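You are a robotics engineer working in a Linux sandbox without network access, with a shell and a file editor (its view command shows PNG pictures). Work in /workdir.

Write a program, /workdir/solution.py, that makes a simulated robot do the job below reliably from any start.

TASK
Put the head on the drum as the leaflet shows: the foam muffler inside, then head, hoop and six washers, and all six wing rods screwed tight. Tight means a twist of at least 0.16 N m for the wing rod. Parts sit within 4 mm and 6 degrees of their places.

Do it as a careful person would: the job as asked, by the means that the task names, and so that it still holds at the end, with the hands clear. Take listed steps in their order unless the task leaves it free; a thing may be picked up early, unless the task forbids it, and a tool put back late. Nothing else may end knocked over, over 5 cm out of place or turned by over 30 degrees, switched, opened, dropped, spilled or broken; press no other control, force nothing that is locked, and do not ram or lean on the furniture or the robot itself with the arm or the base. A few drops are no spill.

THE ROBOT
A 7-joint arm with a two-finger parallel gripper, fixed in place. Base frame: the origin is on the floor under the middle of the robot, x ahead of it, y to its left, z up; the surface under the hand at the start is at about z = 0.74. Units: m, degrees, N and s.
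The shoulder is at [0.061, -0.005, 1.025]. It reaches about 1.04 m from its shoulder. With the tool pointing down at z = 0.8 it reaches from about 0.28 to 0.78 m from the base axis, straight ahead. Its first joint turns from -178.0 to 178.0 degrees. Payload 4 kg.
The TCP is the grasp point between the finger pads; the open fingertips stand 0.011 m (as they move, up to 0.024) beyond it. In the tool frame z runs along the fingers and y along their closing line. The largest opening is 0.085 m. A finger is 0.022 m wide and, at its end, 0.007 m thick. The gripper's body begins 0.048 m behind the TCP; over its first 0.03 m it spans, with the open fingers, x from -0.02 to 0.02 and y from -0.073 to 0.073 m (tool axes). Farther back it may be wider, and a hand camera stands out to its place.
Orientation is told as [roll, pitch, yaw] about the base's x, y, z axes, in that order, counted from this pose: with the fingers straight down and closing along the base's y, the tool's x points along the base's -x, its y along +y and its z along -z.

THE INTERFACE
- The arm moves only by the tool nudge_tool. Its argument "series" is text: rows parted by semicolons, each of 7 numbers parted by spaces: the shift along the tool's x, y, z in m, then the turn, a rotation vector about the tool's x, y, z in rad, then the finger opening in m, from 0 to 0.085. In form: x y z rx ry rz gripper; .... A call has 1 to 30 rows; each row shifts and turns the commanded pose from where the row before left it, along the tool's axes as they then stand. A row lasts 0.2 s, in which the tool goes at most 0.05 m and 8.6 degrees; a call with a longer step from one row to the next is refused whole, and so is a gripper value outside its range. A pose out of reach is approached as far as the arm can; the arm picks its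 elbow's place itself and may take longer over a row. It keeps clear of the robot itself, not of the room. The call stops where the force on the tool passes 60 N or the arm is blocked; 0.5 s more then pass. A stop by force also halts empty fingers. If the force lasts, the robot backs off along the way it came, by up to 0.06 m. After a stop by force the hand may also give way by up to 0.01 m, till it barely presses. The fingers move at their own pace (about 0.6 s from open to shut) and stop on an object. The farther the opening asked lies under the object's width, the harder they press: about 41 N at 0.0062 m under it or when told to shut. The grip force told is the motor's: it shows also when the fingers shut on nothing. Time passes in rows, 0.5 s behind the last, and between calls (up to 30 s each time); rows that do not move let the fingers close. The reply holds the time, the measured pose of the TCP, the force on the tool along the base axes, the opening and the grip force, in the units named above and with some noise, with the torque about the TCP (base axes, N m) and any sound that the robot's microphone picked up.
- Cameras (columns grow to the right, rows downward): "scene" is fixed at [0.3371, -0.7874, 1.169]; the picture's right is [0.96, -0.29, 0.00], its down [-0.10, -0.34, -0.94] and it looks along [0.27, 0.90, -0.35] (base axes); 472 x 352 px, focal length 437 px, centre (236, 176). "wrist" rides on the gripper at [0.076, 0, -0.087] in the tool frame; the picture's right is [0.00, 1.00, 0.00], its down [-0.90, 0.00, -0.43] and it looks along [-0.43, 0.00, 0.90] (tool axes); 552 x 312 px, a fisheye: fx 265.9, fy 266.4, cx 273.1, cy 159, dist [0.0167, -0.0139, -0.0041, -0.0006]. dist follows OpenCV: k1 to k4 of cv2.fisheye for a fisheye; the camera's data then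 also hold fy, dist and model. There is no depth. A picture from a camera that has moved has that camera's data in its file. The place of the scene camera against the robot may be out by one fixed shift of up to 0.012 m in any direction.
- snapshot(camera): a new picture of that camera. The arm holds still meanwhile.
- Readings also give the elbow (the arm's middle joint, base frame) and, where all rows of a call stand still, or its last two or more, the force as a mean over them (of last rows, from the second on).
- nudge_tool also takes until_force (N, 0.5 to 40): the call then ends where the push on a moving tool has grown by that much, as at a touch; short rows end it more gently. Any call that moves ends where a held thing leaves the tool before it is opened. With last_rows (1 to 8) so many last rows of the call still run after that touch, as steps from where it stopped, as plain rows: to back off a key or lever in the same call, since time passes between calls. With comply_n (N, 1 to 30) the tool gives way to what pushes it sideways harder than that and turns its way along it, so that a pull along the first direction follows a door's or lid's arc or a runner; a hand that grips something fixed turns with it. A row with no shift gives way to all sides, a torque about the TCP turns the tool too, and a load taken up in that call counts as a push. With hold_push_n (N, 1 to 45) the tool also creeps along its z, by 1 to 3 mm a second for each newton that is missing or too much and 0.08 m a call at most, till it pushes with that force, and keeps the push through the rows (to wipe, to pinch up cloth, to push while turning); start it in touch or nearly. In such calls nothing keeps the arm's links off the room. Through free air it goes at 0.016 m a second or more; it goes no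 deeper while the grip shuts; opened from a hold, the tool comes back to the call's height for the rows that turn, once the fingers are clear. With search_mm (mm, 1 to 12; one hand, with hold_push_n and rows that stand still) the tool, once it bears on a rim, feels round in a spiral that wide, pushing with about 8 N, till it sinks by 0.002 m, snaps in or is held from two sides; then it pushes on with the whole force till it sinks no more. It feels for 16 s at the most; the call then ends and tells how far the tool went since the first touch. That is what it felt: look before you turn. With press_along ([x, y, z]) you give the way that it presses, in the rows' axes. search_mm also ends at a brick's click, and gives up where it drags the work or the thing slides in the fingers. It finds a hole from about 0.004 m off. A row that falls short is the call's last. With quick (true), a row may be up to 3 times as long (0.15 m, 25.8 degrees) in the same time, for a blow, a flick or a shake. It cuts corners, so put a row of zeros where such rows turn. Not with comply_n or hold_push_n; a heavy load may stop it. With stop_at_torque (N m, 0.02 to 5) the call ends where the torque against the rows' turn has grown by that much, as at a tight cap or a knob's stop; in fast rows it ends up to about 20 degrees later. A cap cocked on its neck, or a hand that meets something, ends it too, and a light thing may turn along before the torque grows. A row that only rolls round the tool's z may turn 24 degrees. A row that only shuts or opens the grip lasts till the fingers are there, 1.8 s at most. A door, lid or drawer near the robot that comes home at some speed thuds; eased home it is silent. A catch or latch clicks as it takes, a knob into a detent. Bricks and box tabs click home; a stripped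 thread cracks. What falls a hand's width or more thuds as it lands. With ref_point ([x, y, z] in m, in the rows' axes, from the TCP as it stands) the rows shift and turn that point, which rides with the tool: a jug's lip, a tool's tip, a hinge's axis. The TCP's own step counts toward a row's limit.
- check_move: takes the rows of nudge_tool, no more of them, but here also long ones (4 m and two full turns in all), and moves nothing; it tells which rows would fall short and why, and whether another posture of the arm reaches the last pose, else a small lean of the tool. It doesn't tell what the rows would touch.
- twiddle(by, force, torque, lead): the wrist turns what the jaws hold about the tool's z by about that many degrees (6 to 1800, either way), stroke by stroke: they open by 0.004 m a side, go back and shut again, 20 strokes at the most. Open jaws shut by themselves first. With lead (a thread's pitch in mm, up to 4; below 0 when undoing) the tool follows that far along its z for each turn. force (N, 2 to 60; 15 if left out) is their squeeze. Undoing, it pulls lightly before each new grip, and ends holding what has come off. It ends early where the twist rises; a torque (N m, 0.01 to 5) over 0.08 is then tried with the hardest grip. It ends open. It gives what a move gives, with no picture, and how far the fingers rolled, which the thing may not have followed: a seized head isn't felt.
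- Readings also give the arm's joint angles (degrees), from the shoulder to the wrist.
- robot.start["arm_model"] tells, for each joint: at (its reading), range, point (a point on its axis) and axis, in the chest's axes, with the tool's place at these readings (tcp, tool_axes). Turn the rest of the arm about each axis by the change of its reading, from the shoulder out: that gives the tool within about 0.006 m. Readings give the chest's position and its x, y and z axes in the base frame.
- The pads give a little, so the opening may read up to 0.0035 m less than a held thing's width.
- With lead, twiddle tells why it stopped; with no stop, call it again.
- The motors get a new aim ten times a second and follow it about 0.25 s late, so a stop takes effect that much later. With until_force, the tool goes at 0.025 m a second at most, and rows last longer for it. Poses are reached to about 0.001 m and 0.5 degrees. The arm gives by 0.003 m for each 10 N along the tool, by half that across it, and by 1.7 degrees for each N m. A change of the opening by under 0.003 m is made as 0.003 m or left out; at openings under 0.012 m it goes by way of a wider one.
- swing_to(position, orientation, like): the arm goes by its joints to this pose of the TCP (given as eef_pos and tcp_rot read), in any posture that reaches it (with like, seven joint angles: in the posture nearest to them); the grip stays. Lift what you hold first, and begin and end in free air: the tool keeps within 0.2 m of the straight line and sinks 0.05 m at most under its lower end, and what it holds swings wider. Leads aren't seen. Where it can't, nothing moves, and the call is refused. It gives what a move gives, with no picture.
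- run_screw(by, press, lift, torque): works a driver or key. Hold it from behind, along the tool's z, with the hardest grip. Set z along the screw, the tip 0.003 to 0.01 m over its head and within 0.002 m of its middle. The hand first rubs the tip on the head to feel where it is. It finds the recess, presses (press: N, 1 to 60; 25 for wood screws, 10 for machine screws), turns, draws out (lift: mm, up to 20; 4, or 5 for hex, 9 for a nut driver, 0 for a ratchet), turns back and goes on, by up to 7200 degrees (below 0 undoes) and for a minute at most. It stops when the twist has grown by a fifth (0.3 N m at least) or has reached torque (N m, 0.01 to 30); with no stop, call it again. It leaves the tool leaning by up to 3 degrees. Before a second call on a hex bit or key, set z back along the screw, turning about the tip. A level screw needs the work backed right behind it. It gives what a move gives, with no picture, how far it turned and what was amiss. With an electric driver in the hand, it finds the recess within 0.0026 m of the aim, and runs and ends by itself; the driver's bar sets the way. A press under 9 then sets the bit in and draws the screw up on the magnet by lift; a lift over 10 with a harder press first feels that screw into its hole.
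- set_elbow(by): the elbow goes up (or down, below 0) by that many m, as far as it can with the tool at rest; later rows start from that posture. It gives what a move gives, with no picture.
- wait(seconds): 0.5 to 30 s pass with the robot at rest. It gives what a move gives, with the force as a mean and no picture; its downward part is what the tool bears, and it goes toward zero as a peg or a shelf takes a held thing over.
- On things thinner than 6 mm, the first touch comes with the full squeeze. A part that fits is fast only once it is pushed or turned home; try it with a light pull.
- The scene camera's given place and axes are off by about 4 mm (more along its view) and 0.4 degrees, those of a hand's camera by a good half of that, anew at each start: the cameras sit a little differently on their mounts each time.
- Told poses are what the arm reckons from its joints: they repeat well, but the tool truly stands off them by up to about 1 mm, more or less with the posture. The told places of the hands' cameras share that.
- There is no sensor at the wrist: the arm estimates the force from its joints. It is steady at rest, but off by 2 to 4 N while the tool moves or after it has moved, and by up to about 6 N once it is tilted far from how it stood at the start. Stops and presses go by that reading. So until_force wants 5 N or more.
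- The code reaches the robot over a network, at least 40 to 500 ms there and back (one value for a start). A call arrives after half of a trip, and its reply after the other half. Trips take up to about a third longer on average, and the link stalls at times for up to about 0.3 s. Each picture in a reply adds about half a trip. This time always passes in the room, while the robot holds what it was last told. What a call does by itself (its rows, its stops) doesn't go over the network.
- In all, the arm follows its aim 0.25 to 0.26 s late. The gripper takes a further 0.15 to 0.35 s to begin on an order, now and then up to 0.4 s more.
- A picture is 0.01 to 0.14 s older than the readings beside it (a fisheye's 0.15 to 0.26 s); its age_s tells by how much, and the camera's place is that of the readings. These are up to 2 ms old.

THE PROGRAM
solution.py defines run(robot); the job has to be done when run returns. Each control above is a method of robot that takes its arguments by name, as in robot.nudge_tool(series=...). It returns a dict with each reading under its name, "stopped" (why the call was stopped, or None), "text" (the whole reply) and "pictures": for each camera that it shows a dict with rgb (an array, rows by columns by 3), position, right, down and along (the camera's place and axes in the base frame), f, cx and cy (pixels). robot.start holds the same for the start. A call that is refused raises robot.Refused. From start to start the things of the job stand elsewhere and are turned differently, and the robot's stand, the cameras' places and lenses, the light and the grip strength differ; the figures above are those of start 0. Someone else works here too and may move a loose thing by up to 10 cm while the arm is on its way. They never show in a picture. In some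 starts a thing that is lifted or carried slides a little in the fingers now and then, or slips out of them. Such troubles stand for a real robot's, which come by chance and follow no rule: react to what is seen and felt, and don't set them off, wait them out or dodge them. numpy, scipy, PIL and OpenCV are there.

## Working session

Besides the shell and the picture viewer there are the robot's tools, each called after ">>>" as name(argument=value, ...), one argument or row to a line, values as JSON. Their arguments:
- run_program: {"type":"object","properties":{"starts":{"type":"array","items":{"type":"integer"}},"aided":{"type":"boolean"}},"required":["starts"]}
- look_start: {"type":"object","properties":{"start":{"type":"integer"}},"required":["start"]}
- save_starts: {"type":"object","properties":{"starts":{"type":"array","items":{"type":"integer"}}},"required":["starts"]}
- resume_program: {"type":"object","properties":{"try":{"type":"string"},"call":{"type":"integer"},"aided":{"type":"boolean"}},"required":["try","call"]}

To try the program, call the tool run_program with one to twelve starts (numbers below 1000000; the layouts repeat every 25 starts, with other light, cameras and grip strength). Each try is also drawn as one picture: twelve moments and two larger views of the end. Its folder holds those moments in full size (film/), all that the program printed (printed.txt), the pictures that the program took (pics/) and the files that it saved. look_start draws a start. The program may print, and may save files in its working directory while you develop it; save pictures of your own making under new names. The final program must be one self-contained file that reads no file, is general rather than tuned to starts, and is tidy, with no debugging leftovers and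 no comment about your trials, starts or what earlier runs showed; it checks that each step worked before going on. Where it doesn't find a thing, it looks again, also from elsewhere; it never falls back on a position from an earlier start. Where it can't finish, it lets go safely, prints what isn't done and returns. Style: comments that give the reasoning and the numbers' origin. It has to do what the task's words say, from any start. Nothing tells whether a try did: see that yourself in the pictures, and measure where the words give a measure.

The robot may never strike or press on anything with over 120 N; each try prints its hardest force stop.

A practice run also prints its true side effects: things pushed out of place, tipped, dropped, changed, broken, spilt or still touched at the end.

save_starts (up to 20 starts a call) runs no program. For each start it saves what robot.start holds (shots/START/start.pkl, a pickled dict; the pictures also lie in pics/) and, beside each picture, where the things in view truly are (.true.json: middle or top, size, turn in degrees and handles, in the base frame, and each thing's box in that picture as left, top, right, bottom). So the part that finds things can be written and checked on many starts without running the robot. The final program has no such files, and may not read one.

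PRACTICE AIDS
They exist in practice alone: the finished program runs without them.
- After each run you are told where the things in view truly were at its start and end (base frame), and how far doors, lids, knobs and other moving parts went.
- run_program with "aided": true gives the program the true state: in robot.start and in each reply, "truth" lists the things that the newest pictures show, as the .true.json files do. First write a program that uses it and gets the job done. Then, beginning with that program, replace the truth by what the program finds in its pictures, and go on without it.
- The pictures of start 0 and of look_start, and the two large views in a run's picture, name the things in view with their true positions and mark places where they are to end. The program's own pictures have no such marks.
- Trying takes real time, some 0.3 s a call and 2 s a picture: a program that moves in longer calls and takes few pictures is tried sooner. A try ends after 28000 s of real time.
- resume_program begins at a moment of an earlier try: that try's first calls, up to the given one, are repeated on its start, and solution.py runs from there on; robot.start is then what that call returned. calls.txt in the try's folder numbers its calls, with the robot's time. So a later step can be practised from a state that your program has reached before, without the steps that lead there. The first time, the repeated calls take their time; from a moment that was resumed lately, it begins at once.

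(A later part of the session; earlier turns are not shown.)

```bash
cd /workdir && cat src/a_core.py src/b_solid.py src/c_arm.py
```

```text
from contextlib import contextmanager, suppress
from functools import cached_property, lru_cache, partial
from itertools import islice, product

import cv2
import numpy as np
from scipy import ndimage
from scipy.optimize import least_squares
from scipy.spatial import cKDTree
from scipy.spatial.transform import Rotation

UP = np.array([0.0, 0.0, 1.0])
DOWN = np.diag([-1.0, 1.0, -1.0])      # tool axes at roll = pitch = yaw = 0
TABLE = 0.74
CAMERA = np.array([0.076, 0.0, -0.087])     # the hand's camera in the tool frame


class Failed(Exception):
    """A step could not be done."""


class Mishap(Failed):
    """A try at a step went wrong in a way that a fresh look and a new try may mend."""


def unit(v):
    v = np.asarray(v, float)
    return v / np.linalg.norm(v)


def turn(axis, degrees):
    return Rotation.from_rotvec(unit(axis) * np.radians(degrees)).as_matrix()


def heading(degrees):
    return np.array([np.cos(np.radians(degrees)), np.sin(np.radians(degrees)), 0.0])


def bearing(v):
    return float(np.degrees(np.arctan2(v[1], v[0])))


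def wrap(degrees, period=360.0):
    return (degrees + period / 2) % period - period / 2


def angle(u, v):
    return float(np.degrees(np.arccos(np.clip(unit(u) @ unit(v), -1, 1))))


def turn_onto(u, v):
    """The least turn that takes one direction to the other."""
    return turn(np.cross(u, v) + 1e-9, angle(u, v))


def turn_between(A, B):
    return float(np.degrees(np.arccos(np.clip((np.trace(A.T @ B) - 1) / 2, -1, 1))))


def at(p, z):
    return np.array([p[0], p[1], z])


def tool(yaw, lean=0.0, roll=0.0):
    """Tool axes: the fingers lean from straight down toward the heading yaw, and the
    camera (at roll 0) is behind them, looking that way too."""
    return turn(UP, yaw) @ turn([0, 1, 0], -lean) @ DOWN @ turn(UP, roll)


def frame(z, y):
    """Axes with the given z, and a y as near as can be to the given one."""
    z = unit(z)
    x = unit(np.cross(y, z))
    return np.column_stack([x, np.cross(z, x), z])


def tip_reach(opening):
    """How far the fingertips stand beyond the TCP. They swing on parallel links, 57.5 mm long,
    which gives the stated 11 mm when open and 24 mm when shut."""
    return np.sqrt(0.0575 ** 2 - (opening / 2 - 0.0055) ** 2) - 0.033


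class Kinematics:
    """The arm's own model, used to choose postures that keep clear of the joint limits."""

    def __init__(self, start):
        model = start["arm_model"]
        chest = np.array(start["chest position"])
        self.zero = np.array(model["at"], float)
        self.limit = np.array(model["range"], float)
        self.points = np.array(model["point"]) + chest
        self.axes = np.array([unit(a) for a in model["axis"]])
        self.cross = np.array([np.cross(np.eye(3), a) for a in self.axes])
        self.tcp = np.array(model["tcp"]) + chest
        self.tool_axes = Rotation.from_matrix(np.array(model["tool_axes"]).T).as_matrix()

    def forward(self, q):
        """TCP, tool axes, and the place and axis of every joint."""
        R, t = np.eye(3), np.zeros(3)
        points, axes = np.empty((7, 3)), np.empty((7, 3))
        for i, a in enumerate(np.radians(q - self.zero)):
            points[i], axes[i] = R @ self.points[i] + t, R @ self.axes[i]
            K = self.cross[i]
            R = R @ (np.eye(3) + np.sin(a) * K + (1 - np.cos(a)) * K @ K)
            t = points[i] - R @ self.points[i]
        return R @ self.tcp + t, R @ self.tool_axes, points, axes

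    def solve(self, p, R, q, swivel=0.05):
        """Damped least squares from q; by default the elbow's swivel (joint 3) is nearly held."""
        q = np.array(q, float)
        weight = np.array([1, 1, swivel, 1, 1, 1, 1])
        for _ in range(40):
            here, axes_now, points, axes = self.forward(q)
            error = np.r_[p - here, 0.3 * Rotation.from_matrix(R @ axes_now.T).as_rotvec()]
            size = np.linalg.norm(error)
            if size < 3e-4:
                return q
            J = np.vstack([np.cross(axes, here - points).T, 0.3 * axes.T]) * weight
            step = weight * (J.T @ np.linalg.solve(J @ J.T + 2e-4 * np.eye(6), error))
            q += np.degrees(step * min(1.0, 0.5 / np.abs(step).max()))
        return None

    def margin(self, q):
        """Degrees left to the nearest joint limit; a nearly straight elbow counts as one."""
        return min(np.min(q - self.limit[:, 0]), np.min(self.limit[:, 1] - q), q[3] - 12)

    def awkward(self, q):
        """How much a posture is to be avoided: near a limit, with the elbow swung out or low, or the
        wrist turned over or nearly straight."""
        return (3 * max(25 - self.margin(q), 0) + 0.8 * abs(q[2]) + 2 * max(q[1] - 80, 0)
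                + 0.6 * max(abs(q[4]) - 90, 0) + 2 * max(20 - abs(q[5]), 0))

    def track(self, q, poses):
        """The posture that rows through these poses end in, for the arm follows them with the least
        motion of its joints; None if that runs into a limit."""
        least = min(2, self.margin(q) - 1)
        for p, R in poses:
            q = self.solve(p, R, q, swivel=1)
            if q is None or self.margin(q) < least:
                return None
        return q

    def with_elbow_up(self, q):
        """The posture that raising the elbow leads to, with the tool at rest."""
        p, R = self.forward(q)[:2]
        for swivel in np.arange(abs(q[2]) - 6, 14, -6):
            higher = self.solve(p, R, np.r_[q[:2], np.sign(q[2]) * swivel, q[3:]])
            if higher is None or self.margin(higher) < 3 or np.abs(higher - q).max() > 30:
                break
            q = higher
        return q

    def postures(self, p, R):
        """Elbow-up postures that reach the pose, with either bend of the wrist."""
        wrist = p - 0.31 * R[:, 2]
        found = []
        for swivel in (0, 25, -25, 55, -55):
            seed = [bearing(wrist - self.points[0]) + 0.5 * swivel, 40, swivel, 80, 0, 0, 0]
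            q = self.aim_wrist(wrist, R, np.array(seed, float))
            q = None if q is None else self.solve(p, R, q)
            if q is None:
                continue
            for flip in (0, 1):
                other = wrap(q + flip * np.array([0, 0, 0, 0, 180, -2 * q[5], 180]))
                other = self.solve(p, R, other)
                if other is not None and self.margin(wrap(other)) > 0:
                    found.append(wrap(other))
        return found

    def aim_wrist(self, wrist, R, q):
        """A first guess: joints 1, 2 and 4 bring the wrist there, 5 to 7 give the orientation."""
        for _ in range(15):
            _, _, points, axes = self.forward(q)
            error = wrist - points[5]
            if np.linalg.norm(error) < 0.004:
                break
            J = np.cross(axes[[0, 1, 3]], points[5] - points[[0, 1, 3]]).T
            step = J.T @ np.linalg.solve(J @ J.T + 1e-3 * np.eye(3), error)
            q[[0, 1, 3]] += np.degrees(step * min(1.0, 0.4 / np.abs(step).max()))
        else:
            if np.linalg.norm(error) > 0.02:
                return None
        _, straight, _, axes = self.forward(q)
        basis = frame(axes[4], axes[5])
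        a, b, c = Rotation.from_matrix(basis.T @ R @ straight.T @ basis).as_euler("ZYZ", degrees=True)
        q[4:] = a, b, c * np.sign(axes[4] @ axes[6])
        return q


# ---------------------------------------------------------------------------- solids

class Box:
    def __init__(self, centre, axes, half):
        self.centre, self.axes, self.half = np.array(centre), axes, np.array(half)
        self.reach = np.linalg.norm(half)

    def distance(self, points):
        d = np.abs((points - self.centre) @ self.axes) - self.half
        return np.linalg.norm(np.maximum(d, 0), axis=-1) + np.minimum(d.max(-1), 0)

    def entry(self, eye, rays):
        """How far along each ray from the eye the box begins; 9 where the ray misses it."""
        start, way = (eye - self.centre) @ self.axes, rays @ self.axes + 1e-12
        a, b = (-self.half - start) / way, (self.half - start) / way
        enter = np.minimum(a, b).max(-1)
        return np.where((enter < np.maximum(a, b).min(-1)) & (enter > 0), enter, 9.0)


class Cylinder:
    """From one end's middle to the other's; with a bore it is a tube."""

    def __init__(self, a, b, radius, bore=None):
        self.centre, self.axis = (a + b) / 2, unit(b - a)
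        self.half, self.radius, self.bore = np.linalg.norm(b - a) / 2, radius, bore
        self.reach = np.hypot(self.half, radius)

    def distance(self, points):
        v = points - self.centre
        h = v @ self.axis
        r = np.sqrt(np.maximum((v * v).sum(-1) - h * h, 0))
        across = r - self.radius if self.bore is None else np.maximum(r - self.radius, self.bore - r)
        along = np.abs(h) - self.half
        return np.hypot(np.maximum(across, 0), np.maximum(along, 0)) + np.minimum(np.maximum(across, along), 0)

    def entry(self, eye, rays):
        """How far along each ray from the eye the cylinder begins; 9 where the ray misses it."""
        axes = frame(self.axis, [0.6, 0.7, 0.1])
        start, way = (eye - self.centre) @ axes, rays @ axes + 1e-12
        flat = (way[..., :2] ** 2).sum(-1)
        nearest = -(way[..., :2] @ start[:2]) / flat
        chord = nearest ** 2 - (start[:2] @ start[:2] - self.radius ** 2) / flat
        a, b = (-self.half - start[2]) / way[..., 2], (self.half - start[2]) / way[..., 2]
        enter = np.maximum(nearest - np.sqrt(np.abs(chord)), np.minimum(a, b))
        leave = np.minimum(nearest + np.sqrt(np.abs(chord)), np.maximum(a, b))
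        return np.where((chord > 0) & (enter < leave) & (enter > 0), enter, 9.0)


class Heap:
    """A shapeless thing, as a cloud of balls."""

    def __init__(self, points, radius):
        self.tree, self.radius, self.centre = cKDTree(points), radius, points.mean(0)
        self.reach = np.linalg.norm(points - self.centre, axis=1).max() + radius

    def distance(self, points):
        return np.minimum(self.tree.query(points, distance_upper_bound=0.08)[0], 0.08) - self.radius


def post(p, low, high, radius, bore=None):
    return Cylinder(at(p, low), at(p, high), radius, bore)


@lru_cache(None)
def hand_shape(opening):
    """The hand as balls (x, y, z, radius) in the tool frame. The fingertips are bare points of
    their surface; the rest, measured off pictures of the hand, is a little too big."""
    tip, h = tip_reach(opening), opening / 2
    balls = []
    for back, thick in ((0, .007), (.004, .007), (.008, .007), (.013, .008), (.019, .009), (.026, .012),
                        (.0375, .020)):
        balls += [(x, side * y, tip - back, 0) for x in np.linspace(-.011, .011, 6)
                  for y in (h, h + thick) for side in (-1, 1)]
    for back, wide in ((.047, .031), (.059, .041), (.072, .052), (.087, .063), (.104, .063)):
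        outer = min(h + wide, .075)
        balls += [(x, y, tip - back, .009) for x in (-.012, .012)
                  for y in np.linspace(.009 - outer, outer - .009, 7) if back > .06 or abs(y) > h + .008]
    balls += [(0, 0, z, .05) for z in np.arange(-.115, -.33, -.03)]
    balls += [(.078, y, -.095, .022) for y in (-.008, .008)] + [(.055, 0, -.115, .022)]
    balls += [(.055, y, -.175, .032) for y in (-.02, .02)]
    return np.array(balls)


TIP_CORNERS = [0, 1, 2, 3, 20, 21, 22, 23]      # among the hand's balls


def gaps(points, radii, solids):
    """The least gap between a group of balls (the last axis but one) and the table or the solids."""
    gap = (points[..., 2] - radii).min(-1) - TABLE
    low, high = points.reshape(-1, 3).min(0), points.reshape(-1, 3).max(0)
    for solid in solids:
        if np.linalg.norm(solid.centre - np.clip(solid.centre, low, high)) < solid.reach + 0.08:
            gap = np.minimum(gap, (solid.distance(points) - radii).min(-1))
    return gap


def clearance(p, R, balls, solids):
    """The gap that balls riding with a tool at this pose, or at each of many poses, keep to the solids."""
    return gaps(p[..., None, :] + balls[:, :3] @ np.swapaxes(R, -1, -2), balls[:, 3], solids)


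# ---------------------------------------------------------------------------- the arm

class Arm:
    """Moves the tool to poses given in the base frame."""

    def __init__(self, robot):
        self.robot = robot
        self.kin = Kinematics(robot.start)
        self.read(robot.start)
        self.grip = min(self.opening, 0.085)
        self.load = np.zeros((0, 4))        # what the hand holds, as balls in the tool frame
        self.rebase()

    def read(self, reply):
        self.reply = reply
        self.p = np.array(reply["eef_pos"], float)
        self.R = Rotation.from_euler("xyz", reply["tcp_rot"], degrees=True).as_matrix() @ DOWN
        self.q = np.array(reply["joint angles"], float)
        self.force = np.array(reply["wrist_force"], float)
        self.opening = reply["opening"]
        self.stopped = reply["stopped"]
        return reply

    def rebase(self):
        """Rows count from the commanded pose, which is not told: take the measured one for it."""
        self.aim_p, self.aim_R, self.samples = self.p, self.R, 1

    def refine(self, at_most=4):
        """In free air the arm comes to rest within about 0.7 mm of its commanded pose, now on this
        side and now on that, so a running mean of the readings finds that pose."""
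        self.samples = min(self.samples + 1, at_most)
        spin = Rotation.from_matrix(self.aim_R.T @ self.R).as_rotvec()
        self.aim_p = self.aim_p + (self.p - self.aim_p) / self.samples
        self.aim_R = self.aim_R @ Rotation.from_rotvec(spin / self.samples).as_matrix()

    def send(self, rows, **options):
        for i in range(0, len(rows), 30):
            series = "; ".join(" ".join("%.6f" % x for x in row) for row in rows[i:i + 30])
            self.read(self.robot.nudge_tool(series=series, **options))
            if self.stopped:
                break

    def rows(self, poses, step=0.045, twist=8.0):
        """Straight legs through the poses, cut into rows of at most this step (m) and twist (degrees)."""
        rows, p0, R0 = [], self.aim_p, self.aim_R
        for p, R in poses:
            shift, spin = p - p0, Rotation.from_matrix(R0.T @ R).as_rotvec()
            n = int(np.ceil(max(np.linalg.norm(shift) / step, np.degrees(np.linalg.norm(spin)) / twist, 1)))
            for i in range(n):
                axes = R0 @ Rotation.from_rotvec(spin * i / n).as_matrix()
                rows.append([*(axes.T @ shift / n), *(spin / n), self.grip])
            p0, R0 = p, R
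        return rows

    def follow(self, poses, step=0.045, twist=8.0, **options):
        """Goes through the poses; True if nothing stopped it."""
        self.send(self.rows(poses, step, twist), **options)
        self.aim_p, self.aim_R = poses[-1]
        if self.stopped or "hold_push_n" in options:
            self.rebase()
        return not self.stopped

    def move(self, p, R=None, **options):
        return self.follow([(np.array(p, float), self.aim_R if R is None else R)], **options)

    def shift(self, by, **options):
        return self.move(self.aim_p + by, **options)

    def roll(self, degrees, advance=0.0, twist=23.0, **options):
        """Turns about the tool's z by rows of at most this twist, and goes so far along it."""
        n = int(abs(degrees) / twist) + 1
        self.send([[0, 0, advance / n, 0, 0, np.radians(degrees) / n, self.grip]] * n, **options)
        self.aim_p, self.aim_R = self.aim_p + advance * self.aim_R[:, 2], self.aim_R @ turn(UP, degrees)
        if self.stopped:
            self.rebase()

    def rest(self, seconds=0.5):
        self.read(self.robot.wait(seconds=seconds))

    def set_grip(self, opening):
        self.grip = float(np.clip(opening, 0, 0.085))
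        self.send([[0, 0, 0, 0, 0, 0, self.grip]])
        return self.opening

    def arrived(self):
        return np.linalg.norm(self.p - self.aim_p) < 0.004 and turn_between(self.R, self.aim_R) < 2.5

    def strain(self, q, start=None):
        """What it costs to go to a posture, from the present one or another: a change of the wrist's bend
        costs extra, for it takes a swing."""
        start = self.q if start is None else start
        return 0.2 * np.abs(q - start).max() + 20 * (q[5] * start[5] < 0) + self.kin.awkward(q)

    def postures(self, p, R):
        """The postures that have a pose in comfortable reach, best first."""
        return sorted([q for q in self.kin.postures(p, R) if self.kin.margin(q) > 6], key=self.strain)

    def reaches(self, p, R):
        return bool(self.postures(p, R))

    def raised(self, p, R, q, height):
        """The pose lifted to that height, and drawn in toward the shoulder or pushed out from it if reach
        calls for that, with its posture."""
        inward = unit(at(self.kin.points[1] - p, 0))
        for draw in sorted(np.arange(-0.1, 0.2, 0.02), key=abs):
            there = at(p, max(height, p[2])) + inward * draw
            posture = self.kin.solve(there, R, q)
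            if posture is not None and self.kin.margin(posture) > min(3, self.kin.margin(q) - 1):
                return there, posture
        return p, q

    def sweep(self, first, last, level=False):
        """The poses that the tool takes when all joints go evenly from one posture to another. With `level`
        it only turns that way, and its TCP keeps to an even arc about the base."""
        (r0, a0, z0), (r1, a1, z1) = [(np.hypot(*p[:2]), bearing(p), p[2])
                                      for p in (self.kin.forward(q)[0] for q in (first, last))]

        def pose(t):
            p, R = self.kin.forward(first + (last - first) * t)[:2]
            return (r0 + (r1 - r0) * t) * heading(a0 + (a1 - a0) * t) + UP * (z0 + (z1 - z0) * t) if level else p, R

        poses = [pose(t) for t in np.linspace(0, 1, 41)]
        step, twist = (0.03, 5.5) if len(self.load) else (0.042, 7.6)
        pace = np.cumsum([0] + [max(np.linalg.norm(p - o) / step, turn_between(R, O) / twist)
                                for (o, O), (p, R) in zip(poses, poses[1:])])
        return [pose(t) for t in np.interp(np.linspace(0, pace[-1], int(pace[-1]) + 2), pace, np.linspace(0, 1, 41))]

    def route(self, p, R, goal, solids, lowest, level=False, detour=False):
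        """Up, and across to over a posture at the first height that is clear of the solids: the poses on the
        way and the last one's posture; None if no height is clear. On the detour, the wrist changes its bend in
        the plane of the arm, which is the only way that rows surely take it through being straight."""
        balls = np.vstack([hand_shape(round(max(self.grip, self.opening), 3)), self.load])
        lowest = max(lowest, p[2], self.aim_p[2])
        for height in [lowest] + [h for h in (0.87, 0.90, 0.93, 0.97, 1.01, 1.06, 1.12) if h > lowest + 0.01]:
            up, first = self.raised(self.aim_p, self.aim_R, self.q, height)
            over, last = self.raised(p, R, goal, height)
            stops = [first] + [q * [1, 1, 0, 1, 0, 1, 1] for q in (first, last) if detour] + [last]
            across = [pose for leg in zip(stops, stops[1:]) for pose in self.sweep(*leg, level)[1:]]
            if clearance(*map(np.array, zip(*across)), balls, solids).min() > 0.015:
                return [(up, self.aim_R)] + across[:-1] + [(over, R)], last
        return None

    def comes_well(self, q, p, R, goal, leeway):
        """Whether rows go on from a posture to the pose, and end not much more awkwardly than the goal."""
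        end = None if q is None else self.kin.track(q, [(p, R)])
        return end is not None and self.kin.awkward(end) < self.kin.awkward(goal) + leeway

    def by_rows(self, p, R, goals, solids, leeway, detour=False):
        """Goes to over a pose by rows, if they lead to a good posture. Turns of the tool make the elbow
        swing out, so it is raised again. True if all that came out as foreseen."""
        for goal, level in product(goals, (True, False)):
            route = self.route(p, R, goal, solids, TABLE, level, detour)
            end = route and self.kin.track(self.q, route[0])
            if end is not None and self.comes_well(self.kin.with_elbow_up(end), p, R, goal, leeway):
                self.follow(route[0])
                self.report_trouble()
                MARK(self)
                if abs(self.q[2]) > 25:
                    self.read(self.robot.set_elbow(by=0.3))
                ROWS(self, end, leeway, detour)
                return self.comes_well(self.q, p, R, goal, leeway + 30)
        return False

    def by_swing(self, p, R, goals, solids):
        """Goes to over a pose by the joints, in legs so short that the tool strays and sinks less than swing_to
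        allows, for then it takes the straight way. False if that is refused."""
        def direct(first, last):
            way = np.array([pose[0] for pose in self.sweep(first, last)])
            return min(way[0, 2], way[-1, 2]) - way[:, 2].min() < 0.03 and \
                np.linalg.norm(way - np.linspace(way[0], way[-1], len(way)), axis=1).max() < 0.12

        for goal in goals[:2]:
            route = self.route(p, R, goal, solids, 0.97)
            if route is None:
                continue
            MARK(self)
            self.move(*route[0][0])
            self.report_trouble()
            legs = next((n for n in range(1, 8) if all(map(direct, np.linspace(self.q, route[1], n + 1),
                                                           np.linspace(self.q, route[1], n + 1)[1:]))), 8)
            stops = np.linspace(self.q, route[1], legs + 1)[1:]
            with suppress(self.robot.Refused):
                for q, (there, axes) in zip(stops, [self.kin.forward(q)[:2] for q in stops[:-1]] + route[0][-1:]):
                    angles = Rotation.from_matrix(axes @ DOWN.T @ turn([0, 1, 0], 0.001)).as_euler("xyz", degrees=True)
                    self.read(self.robot.swing_to(position=there.tolist(), orientation=angles.tolist(), like=q.tolist()))
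                    self.aim_p, self.aim_R, self.samples = there, axes, 4
                    self.report_trouble()
                SWUNG(self, goal)
                return self.comes_well(self.q, p, R, goal, 100)
            LOG('   REFUSED', self.q.round(), goal.round())
        return False

    def travel(self, p, R, solids):
        """Goes to a pose over the solids: by rows, which keep lowest, else by a swing, else in a poorer posture."""
        p = np.array(p, float)
        goals = self.postures(p, R)[:4]
        if not goals:
            raise Mishap("a place is out of reach")
        if not (self.by_rows(p, R, goals, solids, 25) or self.by_swing(p, R, goals, solids)
                or self.by_rows(p, R, goals, solids, 70) or self.by_rows(p, R, goals, solids, 70, detour=True)
                or self.by_rows(p, R, goals, solids, 300)):
            NOWAY(self, p, R, solids)
            raise Mishap("there is no way to a place")
        self.refine()
        if np.linalg.norm(p - self.aim_p) > 1e-4:
            self.move(p, R)
            self.report_trouble()
            self.refine()
        if not self.arrived():
            self.rebase()
            raise Mishap("the arm fell short of a place")

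    def report_trouble(self):
        if self.stopped:
            self.rebase()
            raise Mishap("the move was stopped: " + self.stopped)
```

```bash
cd /workdir && cat src/d_view.py src/e_board.py src/f_fit.py src/g_rods.py
```

```text
# ---------------------------------------------------------------------------- pictures

class View:
    """A picture of the hand's fisheye camera. `mount` is what is known of the camera's seat error,
    a shift (m) and a turn (rad) in its own axes; `gain` takes out the colour cast; `hand` is the
    tool's pose and opening; `screens` are solids that hide what is behind them."""

    def __init__(self, picture, mount, gain, hand, screens=()):
        self.rgb = np.asarray(picture["rgb"], np.float32) * np.float32(gain)
        self.height, self.width = self.rgb.shape[:2]
        told = np.column_stack([picture["right"], picture["down"], picture["along"]])
        self.told_axes = Rotation.from_matrix(told).as_matrix()
        self.told_origin = np.array(picture["position"], float)
        self.focal = np.array([picture["f"], picture.get("fy", picture["f"])])
        self.centre = np.array([picture["cx"], picture["cy"]])
        self.k = np.array(picture["dist"], float)
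        self.seat(mount)
        self.screens = screens
        self.free = self.clear_of_hand(*hand)
        self.smooth = cv2.GaussianBlur(self.rgb, (0, 0), 0.7)
        # Logarithms make colours and contrasts the same in light and shade; the 8 tames the noise in the dark.
        self.log = np.log(self.smooth + 8)
        self.warm = self.log[..., 0] - self.log[..., 1]
        self.blue = self.log[..., 2] - self.log[..., 1]

    def clear_of_hand(self, p, R, opening):
        """The pixels that show neither the fingers nor the lens's black corners."""
        rows, columns = np.mgrid[:self.height, :self.width]
        off_axis = np.hypot(columns - self.centre[0], rows - self.centre[1]) / self.focal[0]
        free = (off_axis < 1.08).astype(np.uint8)
        balls = hand_shape(round(opening, 3))
        for side in (-1, 1):
            finger = balls[(side * balls[:, 1] > opening / 2 - 1e-3) & (balls[:, 2] > -0.06)]
            for part in (finger[finger[:, 3] == 0], finger[finger[:, 2] < tip_reach(opening) - 0.037]):
                outline = cv2.convexHull(self.project(p + part[:, :3] @ R.T).astype(np.int32))
                cv2.fillConvexPoly(free, outline, 0)
        return cv2.erode(free, np.ones((13, 13)), borderValue=0).astype(np.float32)

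    def seat(self, mount):
        self.origin = self.told_origin + self.told_axes @ mount[:3]
        self.axes = self.told_axes @ Rotation.from_rotvec(mount[3:6]).as_matrix()

    def bend(self, theta):
        t = theta * theta
        return theta * (1 + t * (self.k[0] + t * (self.k[1] + t * (self.k[2] + t * self.k[3]))))

    def project(self, points):
        c = (np.asarray(points) - self.origin) @ self.axes
        r = np.maximum(np.hypot(c[..., 0], c[..., 1]), 1e-9)
        theta = np.arctan2(r, c[..., 2])
        radius = self.bend(np.minimum(theta, 1.3)) + 5 * np.maximum(theta - 1.3, 0)
        return self.centre + self.focal * c[..., :2] * (radius / r)[..., None]

    def rays(self, pixels):
        m = (np.asarray(pixels, float) - self.centre) / self.focal
        radius = np.maximum(np.hypot(m[..., 0], m[..., 1]), 1e-9)
        theta = radius.copy()
        for _ in range(6):
            theta = np.minimum(theta + radius - self.bend(theta), 1.4)
        c = np.concatenate([m * (np.sin(theta) / radius)[..., None], np.cos(theta)[..., None]], -1)
        return c @ self.axes.T

    def on_level(self, pixels, z):
        d = self.rays(pixels)
        return self.origin + d * ((z - self.origin[2]) / np.minimum(d[..., 2], -1e-3))[..., None]

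    def sample(self, image, pixels):
        """The image's values at these pixels, interpolated; zero outside."""
        flat = np.asarray(pixels, np.float32).reshape(-1, 2)
        padded = np.zeros((len(flat) // 1000 + 1, 1000, 2), np.float32)     # OpenCV wants a picture's shape
        padded.reshape(-1, 2)[:len(flat)] = flat
        values = cv2.remap(np.asarray(image, np.float32), padded, None, cv2.INTER_LINEAR)
        return values.reshape(-1, *image.shape[2:])[:len(flat)].reshape(np.shape(pixels)[:-1] + image.shape[2:])

    @cached_property
    def depth(self):
        """How far off each pixel's sight line meets a screen, as far as 1 m; 0 where the hand is."""
        rows, columns = np.mgrid[:self.height:2, :self.width:2] + 0.5
        rays = self.rays(np.dstack([columns, rows]))
        depth = np.min([np.ones(rows.shape)] + [solid.entry(self.origin, rays) for solid in self.screens], 0)
        return np.float32(depth).repeat(2, 0).repeat(2, 1)[:self.height, :self.width] * self.free

    def shows(self, points, pixels):
        """Which of the points are in the picture, and hidden neither by the hand nor by a screen."""
        return np.linalg.norm(points - self.origin, axis=-1) < self.sample(self.depth, pixels) + 0.004

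    # Colour classes, as log(red / green) and log(blue / green) after the cast is taken out:
    # table -0.21, -0.24; wood 0.18, -0.35; foam 0.13, -0.65; washers 0.9, -0.2; shirt 0.6, -0.5.
    @cached_property
    def red(self):
        return np.minimum(self.warm + self.blue, 0.45) * (self.blue < 0.2)

    @cached_property
    def dark(self):
        return -self.log[..., 1]

    @cached_property
    def dusky(self):
        """High for black and for the grey sheen of a wing's top; low for white and for all colours."""
        value = self.smooth.max(2)
        neutral = np.maximum(np.minimum((self.greyness - 0.1) / 0.12, (0.4 - self.warm) / 0.15), (60 - value) / 20)
        return np.clip(neutral, 0, 1) * np.clip(1.1 - value / 230, 0, 1)

    @cached_property
    def greyness(self):
        """Zero for the table, for wood and for their blends; 0.3 for black, white and steel."""
        return self.blue + 0.316 + 0.244 * self.warm

    @cached_property
    def steel(self):
        return np.clip((self.greyness - 0.13) / 0.1, -1, 1)

    @cached_property
    def foam(self):
        yellow = np.minimum((-self.blue - 1.3 * self.warm - 0.25) / 0.15, (self.warm + 0.06) / 0.06)
        return np.clip(yellow, 0, 1)

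    @cached_property
    def cloth(self):
        return np.float32(self.warm > 0.42)

    @cached_property
    def rod(self):
        """How much each pixel looks like part of a wing rod (0 to 1): greyer than the ground about it, as
        black as only a wing is, or a thin warm streak, the steel shank, on the green table."""
        grey = self.greyness
        ground = np.float32((self.green() | self.wood()) & (self.free > 0) & (grey < 0.16))
        usual = cv2.GaussianBlur(grey * ground, (0, 0), 12) / (cv2.GaussianBlur(ground, (0, 0), 12) + 1e-4)
        value = self.smooth.max(2)
        light = np.median(value[ground > 0]) if ground.any() else 100
        dent = cv2.morphologyEx(self.log[..., 1], cv2.MORPH_BLACKHAT, np.ones((29, 29)))
        black = np.maximum(np.minimum((dent - 0.3) / 0.4, (0.45 - value / light) / 0.15),
                           np.minimum((dent - 0.85) / 0.25, (0.75 - value / light) / 0.15))
        behind = cv2.morphologyEx(self.warm, cv2.MORPH_OPEN, np.ones((13, 13)))
        streak = (self.warm - behind - 0.06) / 0.12 * (behind < -0.08)
        rod = np.maximum((grey - usual - 0.03) / 0.12, streak) * (self.warm < 0.45)     # no washer or cloth
        rod = np.clip(np.maximum(rod, black), 0, 1)
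        # Anything too wide for a wing is something else: the drum head, a cloth, the floor.
        wide = cv2.morphologyEx(cv2.blur(rod, (5, 5)), cv2.MORPH_OPEN, np.ones((45, 45)))
        return np.clip(rod - cv2.dilate(wide, np.ones((9, 9))), 0, 1) * (self.blue < 0.2)

    def green(self):
        return (self.warm < -0.08) & (self.blue < -0.08)

    def wood(self):
        return (self.warm > 0.05) & (self.warm < 0.36) & (self.blue < -0.18) & (self.blue > -0.52)


def colour_gain(rgb):
    """Channel gains that give the green table its usual colour."""
    pixels = cv2.blur(np.asarray(rgb, np.float32), (5, 5)).reshape(-1, 3)
    table = pixels[(pixels[:, 1] > 1.1 * pixels[:, [0, 2]].max(1)) & (pixels[:, 1] > 60)]
    if len(table) < 2000:
        return np.ones(3)
    return np.array([0.795, 1.0, 0.77]) / np.median(table / table[:, 1:2], axis=0)


# ---------------------------------------------------------------------------- the work board

class Board:
    """The work board and its fixtures. Its frame has a pointing away from the robot and b to the
    left; all sizes were measured off calibrated pictures."""
    TOP, HALF = 0.754, np.array([0.165, 0.435])
    RACK_TOP, STRIP_TOP, ROW = 0.792, 0.770, -0.142

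    def __init__(self, x, y, yaw):
        self.origin, self.yaw, self.axes = np.array([x, y, 0.0]), yaw, turn(UP, yaw)
        self.rack_holes = [self.place(self.ROW, 0.17 + 0.047 * k, self.RACK_TOP) for k in range(6)]
        self.washer_seats = [self.place(self.ROW, -0.18 - 0.045 * k, self.STRIP_TOP) for k in range(6)]
        self.rack = self.block(-0.157, -0.127, 0.15, 0.425, self.RACK_TOP)
        self.solids = [self.block(-0.165, 0.165, -0.435, 0.435, self.TOP), self.rack,
                       self.block(-0.157, -0.127, -0.42, -0.165, self.STRIP_TOP),
                       post(self.place(0.022, 0.295), TABLE, 0.798, 0.06)]      # the head's pedestal
        # The leaflet; and all beyond the table's back and ends, where there are walls and shelves.
        self.surroundings = [self.block(0.19, 0.40, -0.21, 0.21, 1.0), self.block(0.39, 0.7, -1, 1, 1.7),
                             self.block(-0.3, 0.7, 0.67, 1, 1.7), self.block(-0.3, 0.7, -1, -0.72, 1.7)]

    def place(self, a, b, z=0.0):
        return self.origin + self.axes @ [a, b, z]

    def moved(self, dx, dy, degrees):
        return Board(self.origin[0] + dx, self.origin[1] + dy, self.yaw + degrees)

    def local(self, points):
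        return (points - self.origin) @ self.axes

    def grid(self, corner, far_corner, step, heights):
        a, b, z = np.meshgrid(*[np.arange(low, high, step) for low, high in zip(corner, far_corner)], heights)
        return np.column_stack([a.ravel(), b.ravel(), z.ravel()]) @ self.axes.T + self.origin

    def block(self, a0, a1, b0, b1, top):
        return Box(self.place((a0 + a1) / 2, (b0 + b1) / 2, (TABLE + top) / 2), self.axes,
                   [(a1 - a0) / 2, (b1 - b0) / 2, (top - TABLE) / 2])


def find_board(views):
    """Lays the board's outline over a bird's-eye map of wood against table. Gives the best board and
    the share of its outline that the pictures bear out."""
    cell = 0.006
    x, y = np.meshgrid(np.arange(-0.5, 1.4, cell), np.arange(-1.3, 1.3, cell), indexing="ij")
    votes = np.zeros(x.shape, np.float32)
    for view in views:
        pixels = view.project(np.stack([x, y, np.full(x.shape, Board.TOP)], -1))
        votes += view.sample((1.0 * view.wood() - view.green()) * view.free, pixels)
    votes = np.clip(votes, -1, 1)
    u, v = np.meshgrid(*[np.arange(-85, 86) * cell] * 2, indexing="ij")
    best = (-np.inf, None)
    for yaw in np.arange(-90, 90, 2.0):
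        c, s = heading(yaw)[:2]
        outside = np.maximum(np.abs(c * u + s * v) - Board.HALF[0], np.abs(c * v - s * u) - Board.HALF[1])
        stencil = np.float32(-np.clip(outside / cell, -1, 1) * (np.abs(outside) < 0.035))
        score = cv2.filter2D(votes, -1, stencil, borderType=cv2.BORDER_CONSTANT) / np.abs(stencil).sum()
        i = np.unravel_index(np.argmax(score), score.shape)
        if score[i] > best[0]:
            best = (score[i], (x[i], y[i], yaw))
    share, (x, y, yaw) = best
    return Board(x, y, yaw if heading(yaw)[:2] @ [x, y] > 0 else wrap(yaw + 180)), share


# ---------------------------------------------------------------------------- fitting shapes to pictures

def ring(radius, z=0.0, centre=(0.0, 0.0), n=24):
    t = np.arange(n) * 2 * np.pi / n
    return np.column_stack([centre[0] + radius * np.cos(t), centre[1] + radius * np.sin(t), np.full(n, z)])


def barrel(radius, low, high, n=24):
    return np.vstack([ring(radius, low, n=n), ring(radius, high, n=n)])


def balls_of(points, radius):
    return np.column_stack([points, np.full(len(points), radius)])


class Shape:
    """What a thing looks like: convex parts in its own frame, and the paint (a channel of View) that is
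    high on it. Of a solid only the common outline of the parts shows, else each part's own; outlines
    between the `hidden` radii are left out."""

    def __init__(self, parts, paint=None, solid=True, hidden=(0, 0)):
        self.parts, self.paint, self.solid, self.hidden = parts, paint, solid, hidden


def outline(view, shape, p, R):
    """Visible points along the shape's outline, in its frame, with their outward normals in the picture."""
    hulls, points, normals, owner = [], [], [], []
    for k, part in enumerate(shape.parts):
        pixels = view.project(p + part @ R.T)
        order = cv2.convexHull(pixels.astype(np.float32), returnPoints=False).ravel()
        order = np.append(order, order[0])
        sides = np.diff(pixels[order], axis=0)
        lengths = np.hypot(*sides.T) + 1e-9
        outward = sides[:, ::-1] * [1, -1] / lengths[:, None]
        hulls.append((outward, (outward * pixels[order[:-1]]).sum(1)))
        walked = np.cumsum(lengths)
        marks = np.linspace(0, walked[-1], int(np.clip(walked[-1] / 2.5, 8, 120)), endpoint=False)
        i = np.searchsorted(walked, marks, side="right")
        back = ((walked[i] - marks) / lengths[i])[:, None]
        points.append(part[order[i]] * back + part[order[i + 1]] * (1 - back))
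        normals.append(outward[i])
        owner.append(np.full(len(i), k))
    points, normals, owner = np.vstack(points), np.vstack(normals), np.concatenate(owner)
    world = p + points @ R.T
    pixels = view.project(world)
    radii = np.hypot(points[:, 0], points[:, 1])
    keep = view.shows(world, pixels) & ((radii <= shape.hidden[0]) | (radii >= shape.hidden[1]))
    if shape.solid:
        for k, (outward, offsets) in enumerate(hulls):
            keep &= (owner == k) | (((pixels + 1.5 * normals) @ outward.T - offsets).max(1) > 0)
    return points[keep], normals[keep]


def edges_near(view, paint, pixels, normals, span):
    """For each outline point, how far out along its normal the clearest edge lies, and how clear it is
    (0 to 1). A paint is a channel that is high inside the body; without one, any change of colour counts."""
    steps = np.arange(-span - 1, span + 1.1, 0.5)
    profile = view.sample(getattr(view, paint or "smooth"), pixels[:, None] + normals[:, None] * steps[:, None])
    drop = profile[:, :-4] - profile[:, 4:]
    if paint:
        drop = np.maximum(drop, 0)
    else:
        drop = np.linalg.norm(drop, axis=-1) / (profile.mean((1, 2))[:, None] + 20)
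    steps = steps[2:-2]
    peaks = np.zeros(drop.shape, bool)
    peaks[:, 1:-1] = (drop[:, 1:-1] >= drop[:, :-2]) & (drop[:, 1:-1] > drop[:, 2:])
    merit = peaks * drop / (drop + 0.25) * np.exp(-0.5 * (steps / span) ** 2)
    i, rows = np.clip(merit.argmax(1), 1, len(steps) - 2), np.arange(len(drop))
    before, top, after = drop[rows, i - 1], drop[rows, i], drop[rows, i + 1]
    fine = 0.25 * (after - before) / np.maximum(2 * top - before - after, 1e-6)
    return steps[i] + np.clip(fine, -0.25, 0.25), peaks[rows, i] * np.clip(top / 0.15 - 0.4, 0, 1)


def fit(views, shape, p, R, play, spans=(5, 3, 2, 2)):
    """Pulls a shape's outline onto the edges in the pictures, searching so many pixels to either side in
    each round. The paint tells which edge is meant, but misplaces it by a pixel, so the narrow rounds do
    without. `play` is how far the guess may be out along and about the base axes (m, degrees; 0 holds it).
    Gives the pose and the share of the visible outline that lies on an edge."""
    scale = np.r_[play[:3], np.radians(play[3:])]
    x, share = np.zeros(6), 0.0

    def pose(x):
        return p + x[:3] * scale[:3], Rotation.from_rotvec(x[3:] * scale[3:]).as_matrix() @ R

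    for span in spans:
        here, axes = pose(x)
        slopes, misses, clear = [], [], []
        for view in views:
            points, normals = outline(view, shape, here, axes)
            if not len(points):
                continue
            arms = points @ axes.T
            pixels = view.project(here + arms)
            miss, clearness = edges_near(view, shape.paint if span > 2 else None, pixels, normals, span)
            push = np.stack([((view.project(here + arms + 1e-4 * e) - pixels) * normals).sum(1) / 1e-4
                             for e in np.eye(3)], 1)
            slopes.append(np.hstack([push, np.cross(arms, push)]) * scale)
            misses.append(miss)
            clear.append(clearness)
        if sum(map(len, misses)) < 8:
            return p, R, 0.0
        J, miss, clear = np.vstack(slopes), np.concatenate(misses), np.concatenate(clear)
        step = np.zeros(6)
        for width in span * np.array([2.0, 0.8, 0.5, 0.35, 0.3]):
            # Neighbouring points err together, so each counts as if it were a few pixels unsure.
            weight = 0.3 * clear / (1 + ((miss - J @ step) / width) ** 2) ** 2
            step = np.linalg.solve(J.T @ (J * weight[:, None]) + np.eye(6), J.T @ (weight * miss) - x)
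        x = x + step
        share = np.mean(clear * (np.abs(miss - J @ step) < 1))
    return (*pose(x), share)


def seek(views, paint, marks, guess, reach, yaws, lifts):
    """Slides, turns and lifts a pattern of marks (x, y, z, weight) within reach of the guess to where it
    gathers most paint."""
    steps = np.arange(-reach, reach + 0.001, 0.003)
    grid = guess + np.array([(x, y, z) for x in steps for y in steps for z in lifts])
    images = [cv2.GaussianBlur(getattr(view, paint), (0, 0), 1.5) * view.free for view in views]
    scores = np.zeros((len(yaws), len(grid)))
    for score, yaw in zip(scores, yaws):
        points = grid[:, None] + marks[:, :3] @ turn(UP, yaw).T
        for view, image in zip(views, images):
            score += view.sample(image, view.project(points)) @ marks[:, 3]
    k, i = np.unravel_index(np.argmax(scores), scores.shape)
    return grid[i], turn(UP, yaws[k])


def votes(views, images, points):
    """The mean of the images over the pictures that show each point. Near pictures count more, and one
    picture alone is held in doubt."""
    total, weights = np.zeros(len(points)), np.zeros(len(points))
    for view, image in zip(views, images):
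        pixels = view.project(points)
        weight = view.shows(points, pixels) * 0.06 / ((points - view.origin) ** 2).sum(1)
        total += weight * view.sample(image, pixels)
        weights += weight
    return total / (weights + 1)


def peaks(points, scores, least, apart):
    """The best-scoring points, no two nearer than `apart`."""
    points = points[scores > least][np.argsort(-scores[scores > least])]
    found = []
    while len(points):
        found.append(points[0])
        points = points[np.linalg.norm(points - points[0], axis=1) > apart]
    return found


# ---------------------------------------------------------------------------- finding the wing rods

class Rod:
    """A wing rod. Its frame sits in the middle of the wing, with z toward the tip and x along the wing.
    The wing is 32 x 7 mm and reaches from z = -7 to 9 mm, then come a neck, a collar and the shank."""
    TOP, COLLAR, TIP = -0.007, 0.023, 0.058
    SHAPE = Shape([np.array([(sx * x, sy * 0.0035, z) for sx in (-1, 1) for sy in (-1, 1) for x, z in
                             ((0.0145, -0.007), (0.016, -0.005), (0.016, 0.0035), (0.0145, 0.0055), (0.005, 0.009))]),
                   barrel(0.0038, 0.009, 0.02, 12), barrel(0.0063, 0.02, COLLAR, 12),
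                   np.vstack([barrel(0.00225, COLLAR, 0.054, 12), ring(0.001, TIP, n=6)])], "rod")
    STEM_SHAPE = Shape(SHAPE.parts[2:], "rod")
    # Balls that fill the wing and the stem.
    WING = np.array([(x, y, z, 0.0015) for x in np.linspace(-0.0135, 0.0135, 6) for y in (-0.002, 0.002)
                     for z in (-0.005, -0.0005, 0.004)])
    STEM = np.array([(0, 0, z, 0.004 if z < 0.023 else 0.00225) for z in np.linspace(0.011, 0.056, 16)])
    BALLS = np.vstack([WING, STEM])

    def __init__(self, p, R, hole=None, merit=0.0, share=0.0):
        self.p, self.R, self.hole, self.merit, self.share = p, R, hole, merit, share
        self.axis, self.tip = R[:, 2], p + R[:, 2] * self.TIP
        self.score = merit + 400 * share        # a rod in plain view has about 650
        neck, collar = p + 0.007 * self.axis, p + self.COLLAR * self.axis
        self.solids = [Box(p, R, [0.016, 0.0035, 0.007]), Cylinder(neck, collar, 0.005),
                       Cylinder(collar, self.tip, 0.00225)]

    def parts(self):
        return [self.p + part @ self.R.T for part in self.SHAPE.parts]

    def polished(self, views, play):
        p, R, share = fit(views, self.SHAPE, self.p, self.R, play, spans=(3, 2, 2))
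        return Rod(p, R, self.hole, self.merit, share)


def rod_merit(views, evidence, places, axes):
    """For rods at these poses: the area (mm2, as a mean over the pictures) of rod-like pixels that each
    would cover, less that of others."""
    points = places[:, None] + Rod.BALLS[:, :3] @ axes.transpose(0, 2, 1)
    n, merit = len(Rod.WING), np.zeros(len(places))
    for view, image in zip(views, evidence):
        sight = np.abs(unit(places.mean(0) - view.origin) @ axes)
        pixels = view.project(points)
        values = view.sample(image, pixels) * view.shows(points, pixels)
        merit += values[:, :n].mean(1) * (sight @ [7 * 14, 32 * 14, 32 * 7])
        merit += values[:, n:] @ Rod.STEM[:, 3] * 6000 * np.sqrt(1.0001 - sight[:, 2] ** 2)
    return merit / len(views)


def loose_rod(views, evidence, spot, solids, seed):
    """The rod that best fits the pictures with its wing near the spot: random tries, narrowed down in
    rounds about the best few of them. Cutting into a solid or floating costs merit."""
    rng = np.random.default_rng(seed)
    axes = Rotation.random(1500, rng).as_matrix()
    rise = axes[:, 2, 2]        # its tip may point down or a little up, or it may stand on its wing
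    axes = axes[((rise < 0.5) | (rise > 0.9)) & (spot[2] + Rod.TIP * rise > TABLE - 0.008)]
    places = spot + rng.normal(0, 0.002 * (seed + 1), (len(axes), 3))
    for spread, kept in ((1, 24), (0.8, 16), (0.6, 10), (0.45, 6), (0.3, 4), (0.2, 3), (0.1, 2), (0, 1)):
        gap = clearance(places, axes, Rod.BALLS, solids)
        merit = rod_merit(views, evidence, places, axes) - 20000 * np.maximum(np.abs(gap) - 0.0015, 0)
        best = np.resize(np.argsort(-merit)[:kept], 300)
        size = spread * (np.arange(300) >= kept)[:, None] * rng.uniform(0.3, 1.2, (300, 1))
        places = places[best] + size * rng.normal(0, 0.003, (300, 3))
        axes = axes[best] @ Rotation.from_rotvec(size * rng.normal(0, [0.12, 0.12, 0.5], (300, 3))).as_matrix()
    return Rod(places[0], axes[0], None, merit.max()).polished(views, [0.002] * 3 + [8] * 3)


def settled(rod, views, solids):
    """Pictures tell a rod's slope only to 3 degrees, which is 3 mm at its tip. But one that lies flat rests on its
    wing and its collar: then it slopes up by 6 degrees, and the wing's middle is 4.2 mm over the floor."""
    R = frame(heading(bearing(rod.axis)) + UP * np.tan(np.radians(6)), UP)
    for floor in (TABLE, Board.TOP, Board.RACK_TOP, FILM_TOP):
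        p = at(rod.p, floor + 0.0042)
        if abs(rod.p[2] - p[2]) < 0.005 and angle(rod.axis, R[:, 2]) < 7 and abs(rod.R[2, 0]) < 0.2 \
                and abs(clearance(p, R, Rod.BALLS, solids)) < 0.001:
            flat = Rod(p, R, None, rod.merit).polished(views, [0.002, 0.002, 0, 0, 0, 5])
            return flat if flat.share > rod.share - 0.1 else rod
    return rod


def rod_evidence(view):
    return (cv2.GaussianBlur(view.rod, (0, 0), 1.0) - 0.4) * view.free


def film_evidence(view, centre):
    """The like for the top of the drum, where a rod is darker than the film and lighter than its black dot."""
    pixels = np.dstack(np.meshgrid(np.arange(view.width), np.arange(view.height)))
    radius, log = np.linalg.norm(view.on_level(pixels, centre[2]) - centre, axis=-1), view.log[..., 1]
    film, dot = (radius > 0.035) & (radius < 0.097) & (view.free > 0), (radius < 0.029) & (view.free > 0)
    odd = np.where(dot, log - np.median(log[dot] if dot.any() else 0), cv2.dilate(log * film, np.ones((25, 25))) - log)
    return np.float32(np.clip((odd - 0.2) / 0.3, 0, 1) - 0.4) * (film | dot) * (view.red < 0.2)


def erase(view, image, parts):
    """Blanks what the picture shows of these convex parts."""
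    mask = np.zeros(image.shape, np.uint8)
    for part in parts:
        cv2.fillConvexPoly(mask, cv2.convexHull(view.project(part).round().astype(np.int32)), 1)
    image[cv2.dilate(mask, np.ones((5, 5))) > 0] = 0


def seen_hole(view, hole):
    """Where an empty hole of the rack shows in the picture, if it does."""
    if angle(view.origin - hole, UP) < 35:
        p, _, share = fit([view], HOLE, hole, np.eye(3), [0.006, 0.006, 0, 0, 0, 0], (7, 4, 2, 2))
        around = view.project(p + ring(0.0055))        # bare wood, or it is a rod's neck in its collar
        if share > 0.85 and view.sample(view.free, around).min() > 0.5 and view.sample(view.rod, around).mean() < 0.25:
            return p
    return None


def racked_rod(view, board, k):
    """The rod that a picture from above shows in this hole of the rack, if any."""
    hole, axes = board.rack_holes[k], np.array([frame(-UP, heading(yaw)) for yaw in range(0, 180, 5)])
    place = hole + UP * Rod.COLLAR
    merit = rod_merit([view], [rod_evidence(view)], np.tile(place, (len(axes), 1)), axes)
    rod = Rod(place, axes[merit.argmax()], k, merit.max()).polished([view], [0.002, 0.002, 0, 0, 0, 8])
    REJECT(rod, rod.merit > 25 and rod.share > 0.5)
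    return rod if rod.merit > 25 and rod.share > 0.5 and seen_hole(view, hole) is None else None


def find_rods(views, evidence, board, corner, far_corner, floors, others, least):
    """All loose rods of at least that score whose wings are in this part of the board's frame, on the table or
    one of the floors, and not in one of the other things."""
    def blobs(points):
        return votes(views, [cv2.GaussianBlur(image, (0, 0), 3.5) for image in evidence], points)

    rods = []
    points = board.grid(corner, far_corner, 0.004, np.arange(TABLE + 0.004, 0.86, 0.005))
    # A wing is at most half its length off what it rests on, or a neck's length over the rack.
    gap = gaps(points[:, None], 0, floors)
    points = points[(gap > 0.002) & ((gap < 0.018) | (board.rack.distance(points) < 0.03))]
    points = points[gaps(points[:, None], 0, others) > 0.002]
    for spot in peaks(points, blobs(points), 0.05, 0.012)[:40]:
        near = [k for k, view in enumerate(views) if view.shows(spot, view.project(spot))]
        near = sorted(near, key=lambda k: np.linalg.norm(views[k].origin - spot))[:4]
        if len(near) < 2 or blobs(spot[None])[0] < 0.04:        # it was part of a rod found before
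            continue
        tries = []
        for seed in range(5):
            tries.append(loose_rod([views[k] for k in near], [evidence[k] for k in near], spot, floors + others, seed))
            rod = max(tries, key=lambda rod: rod.score)
            if rod.share > 0.65 or rod.merit < 25 * seed:       # plainly right, or nothing there
                break
        REJECT(rod, rod.merit > 90 and rod.share > 0.3 and rod.score > least)
        if rod.merit > 90 and rod.share > 0.3 and rod.score > least:
            rods.append(settled(rod, [views[k] for k in near], floors))
            for view, image in zip(views, evidence):
                erase(view, image, rods[-1].parts())
    return rods
```

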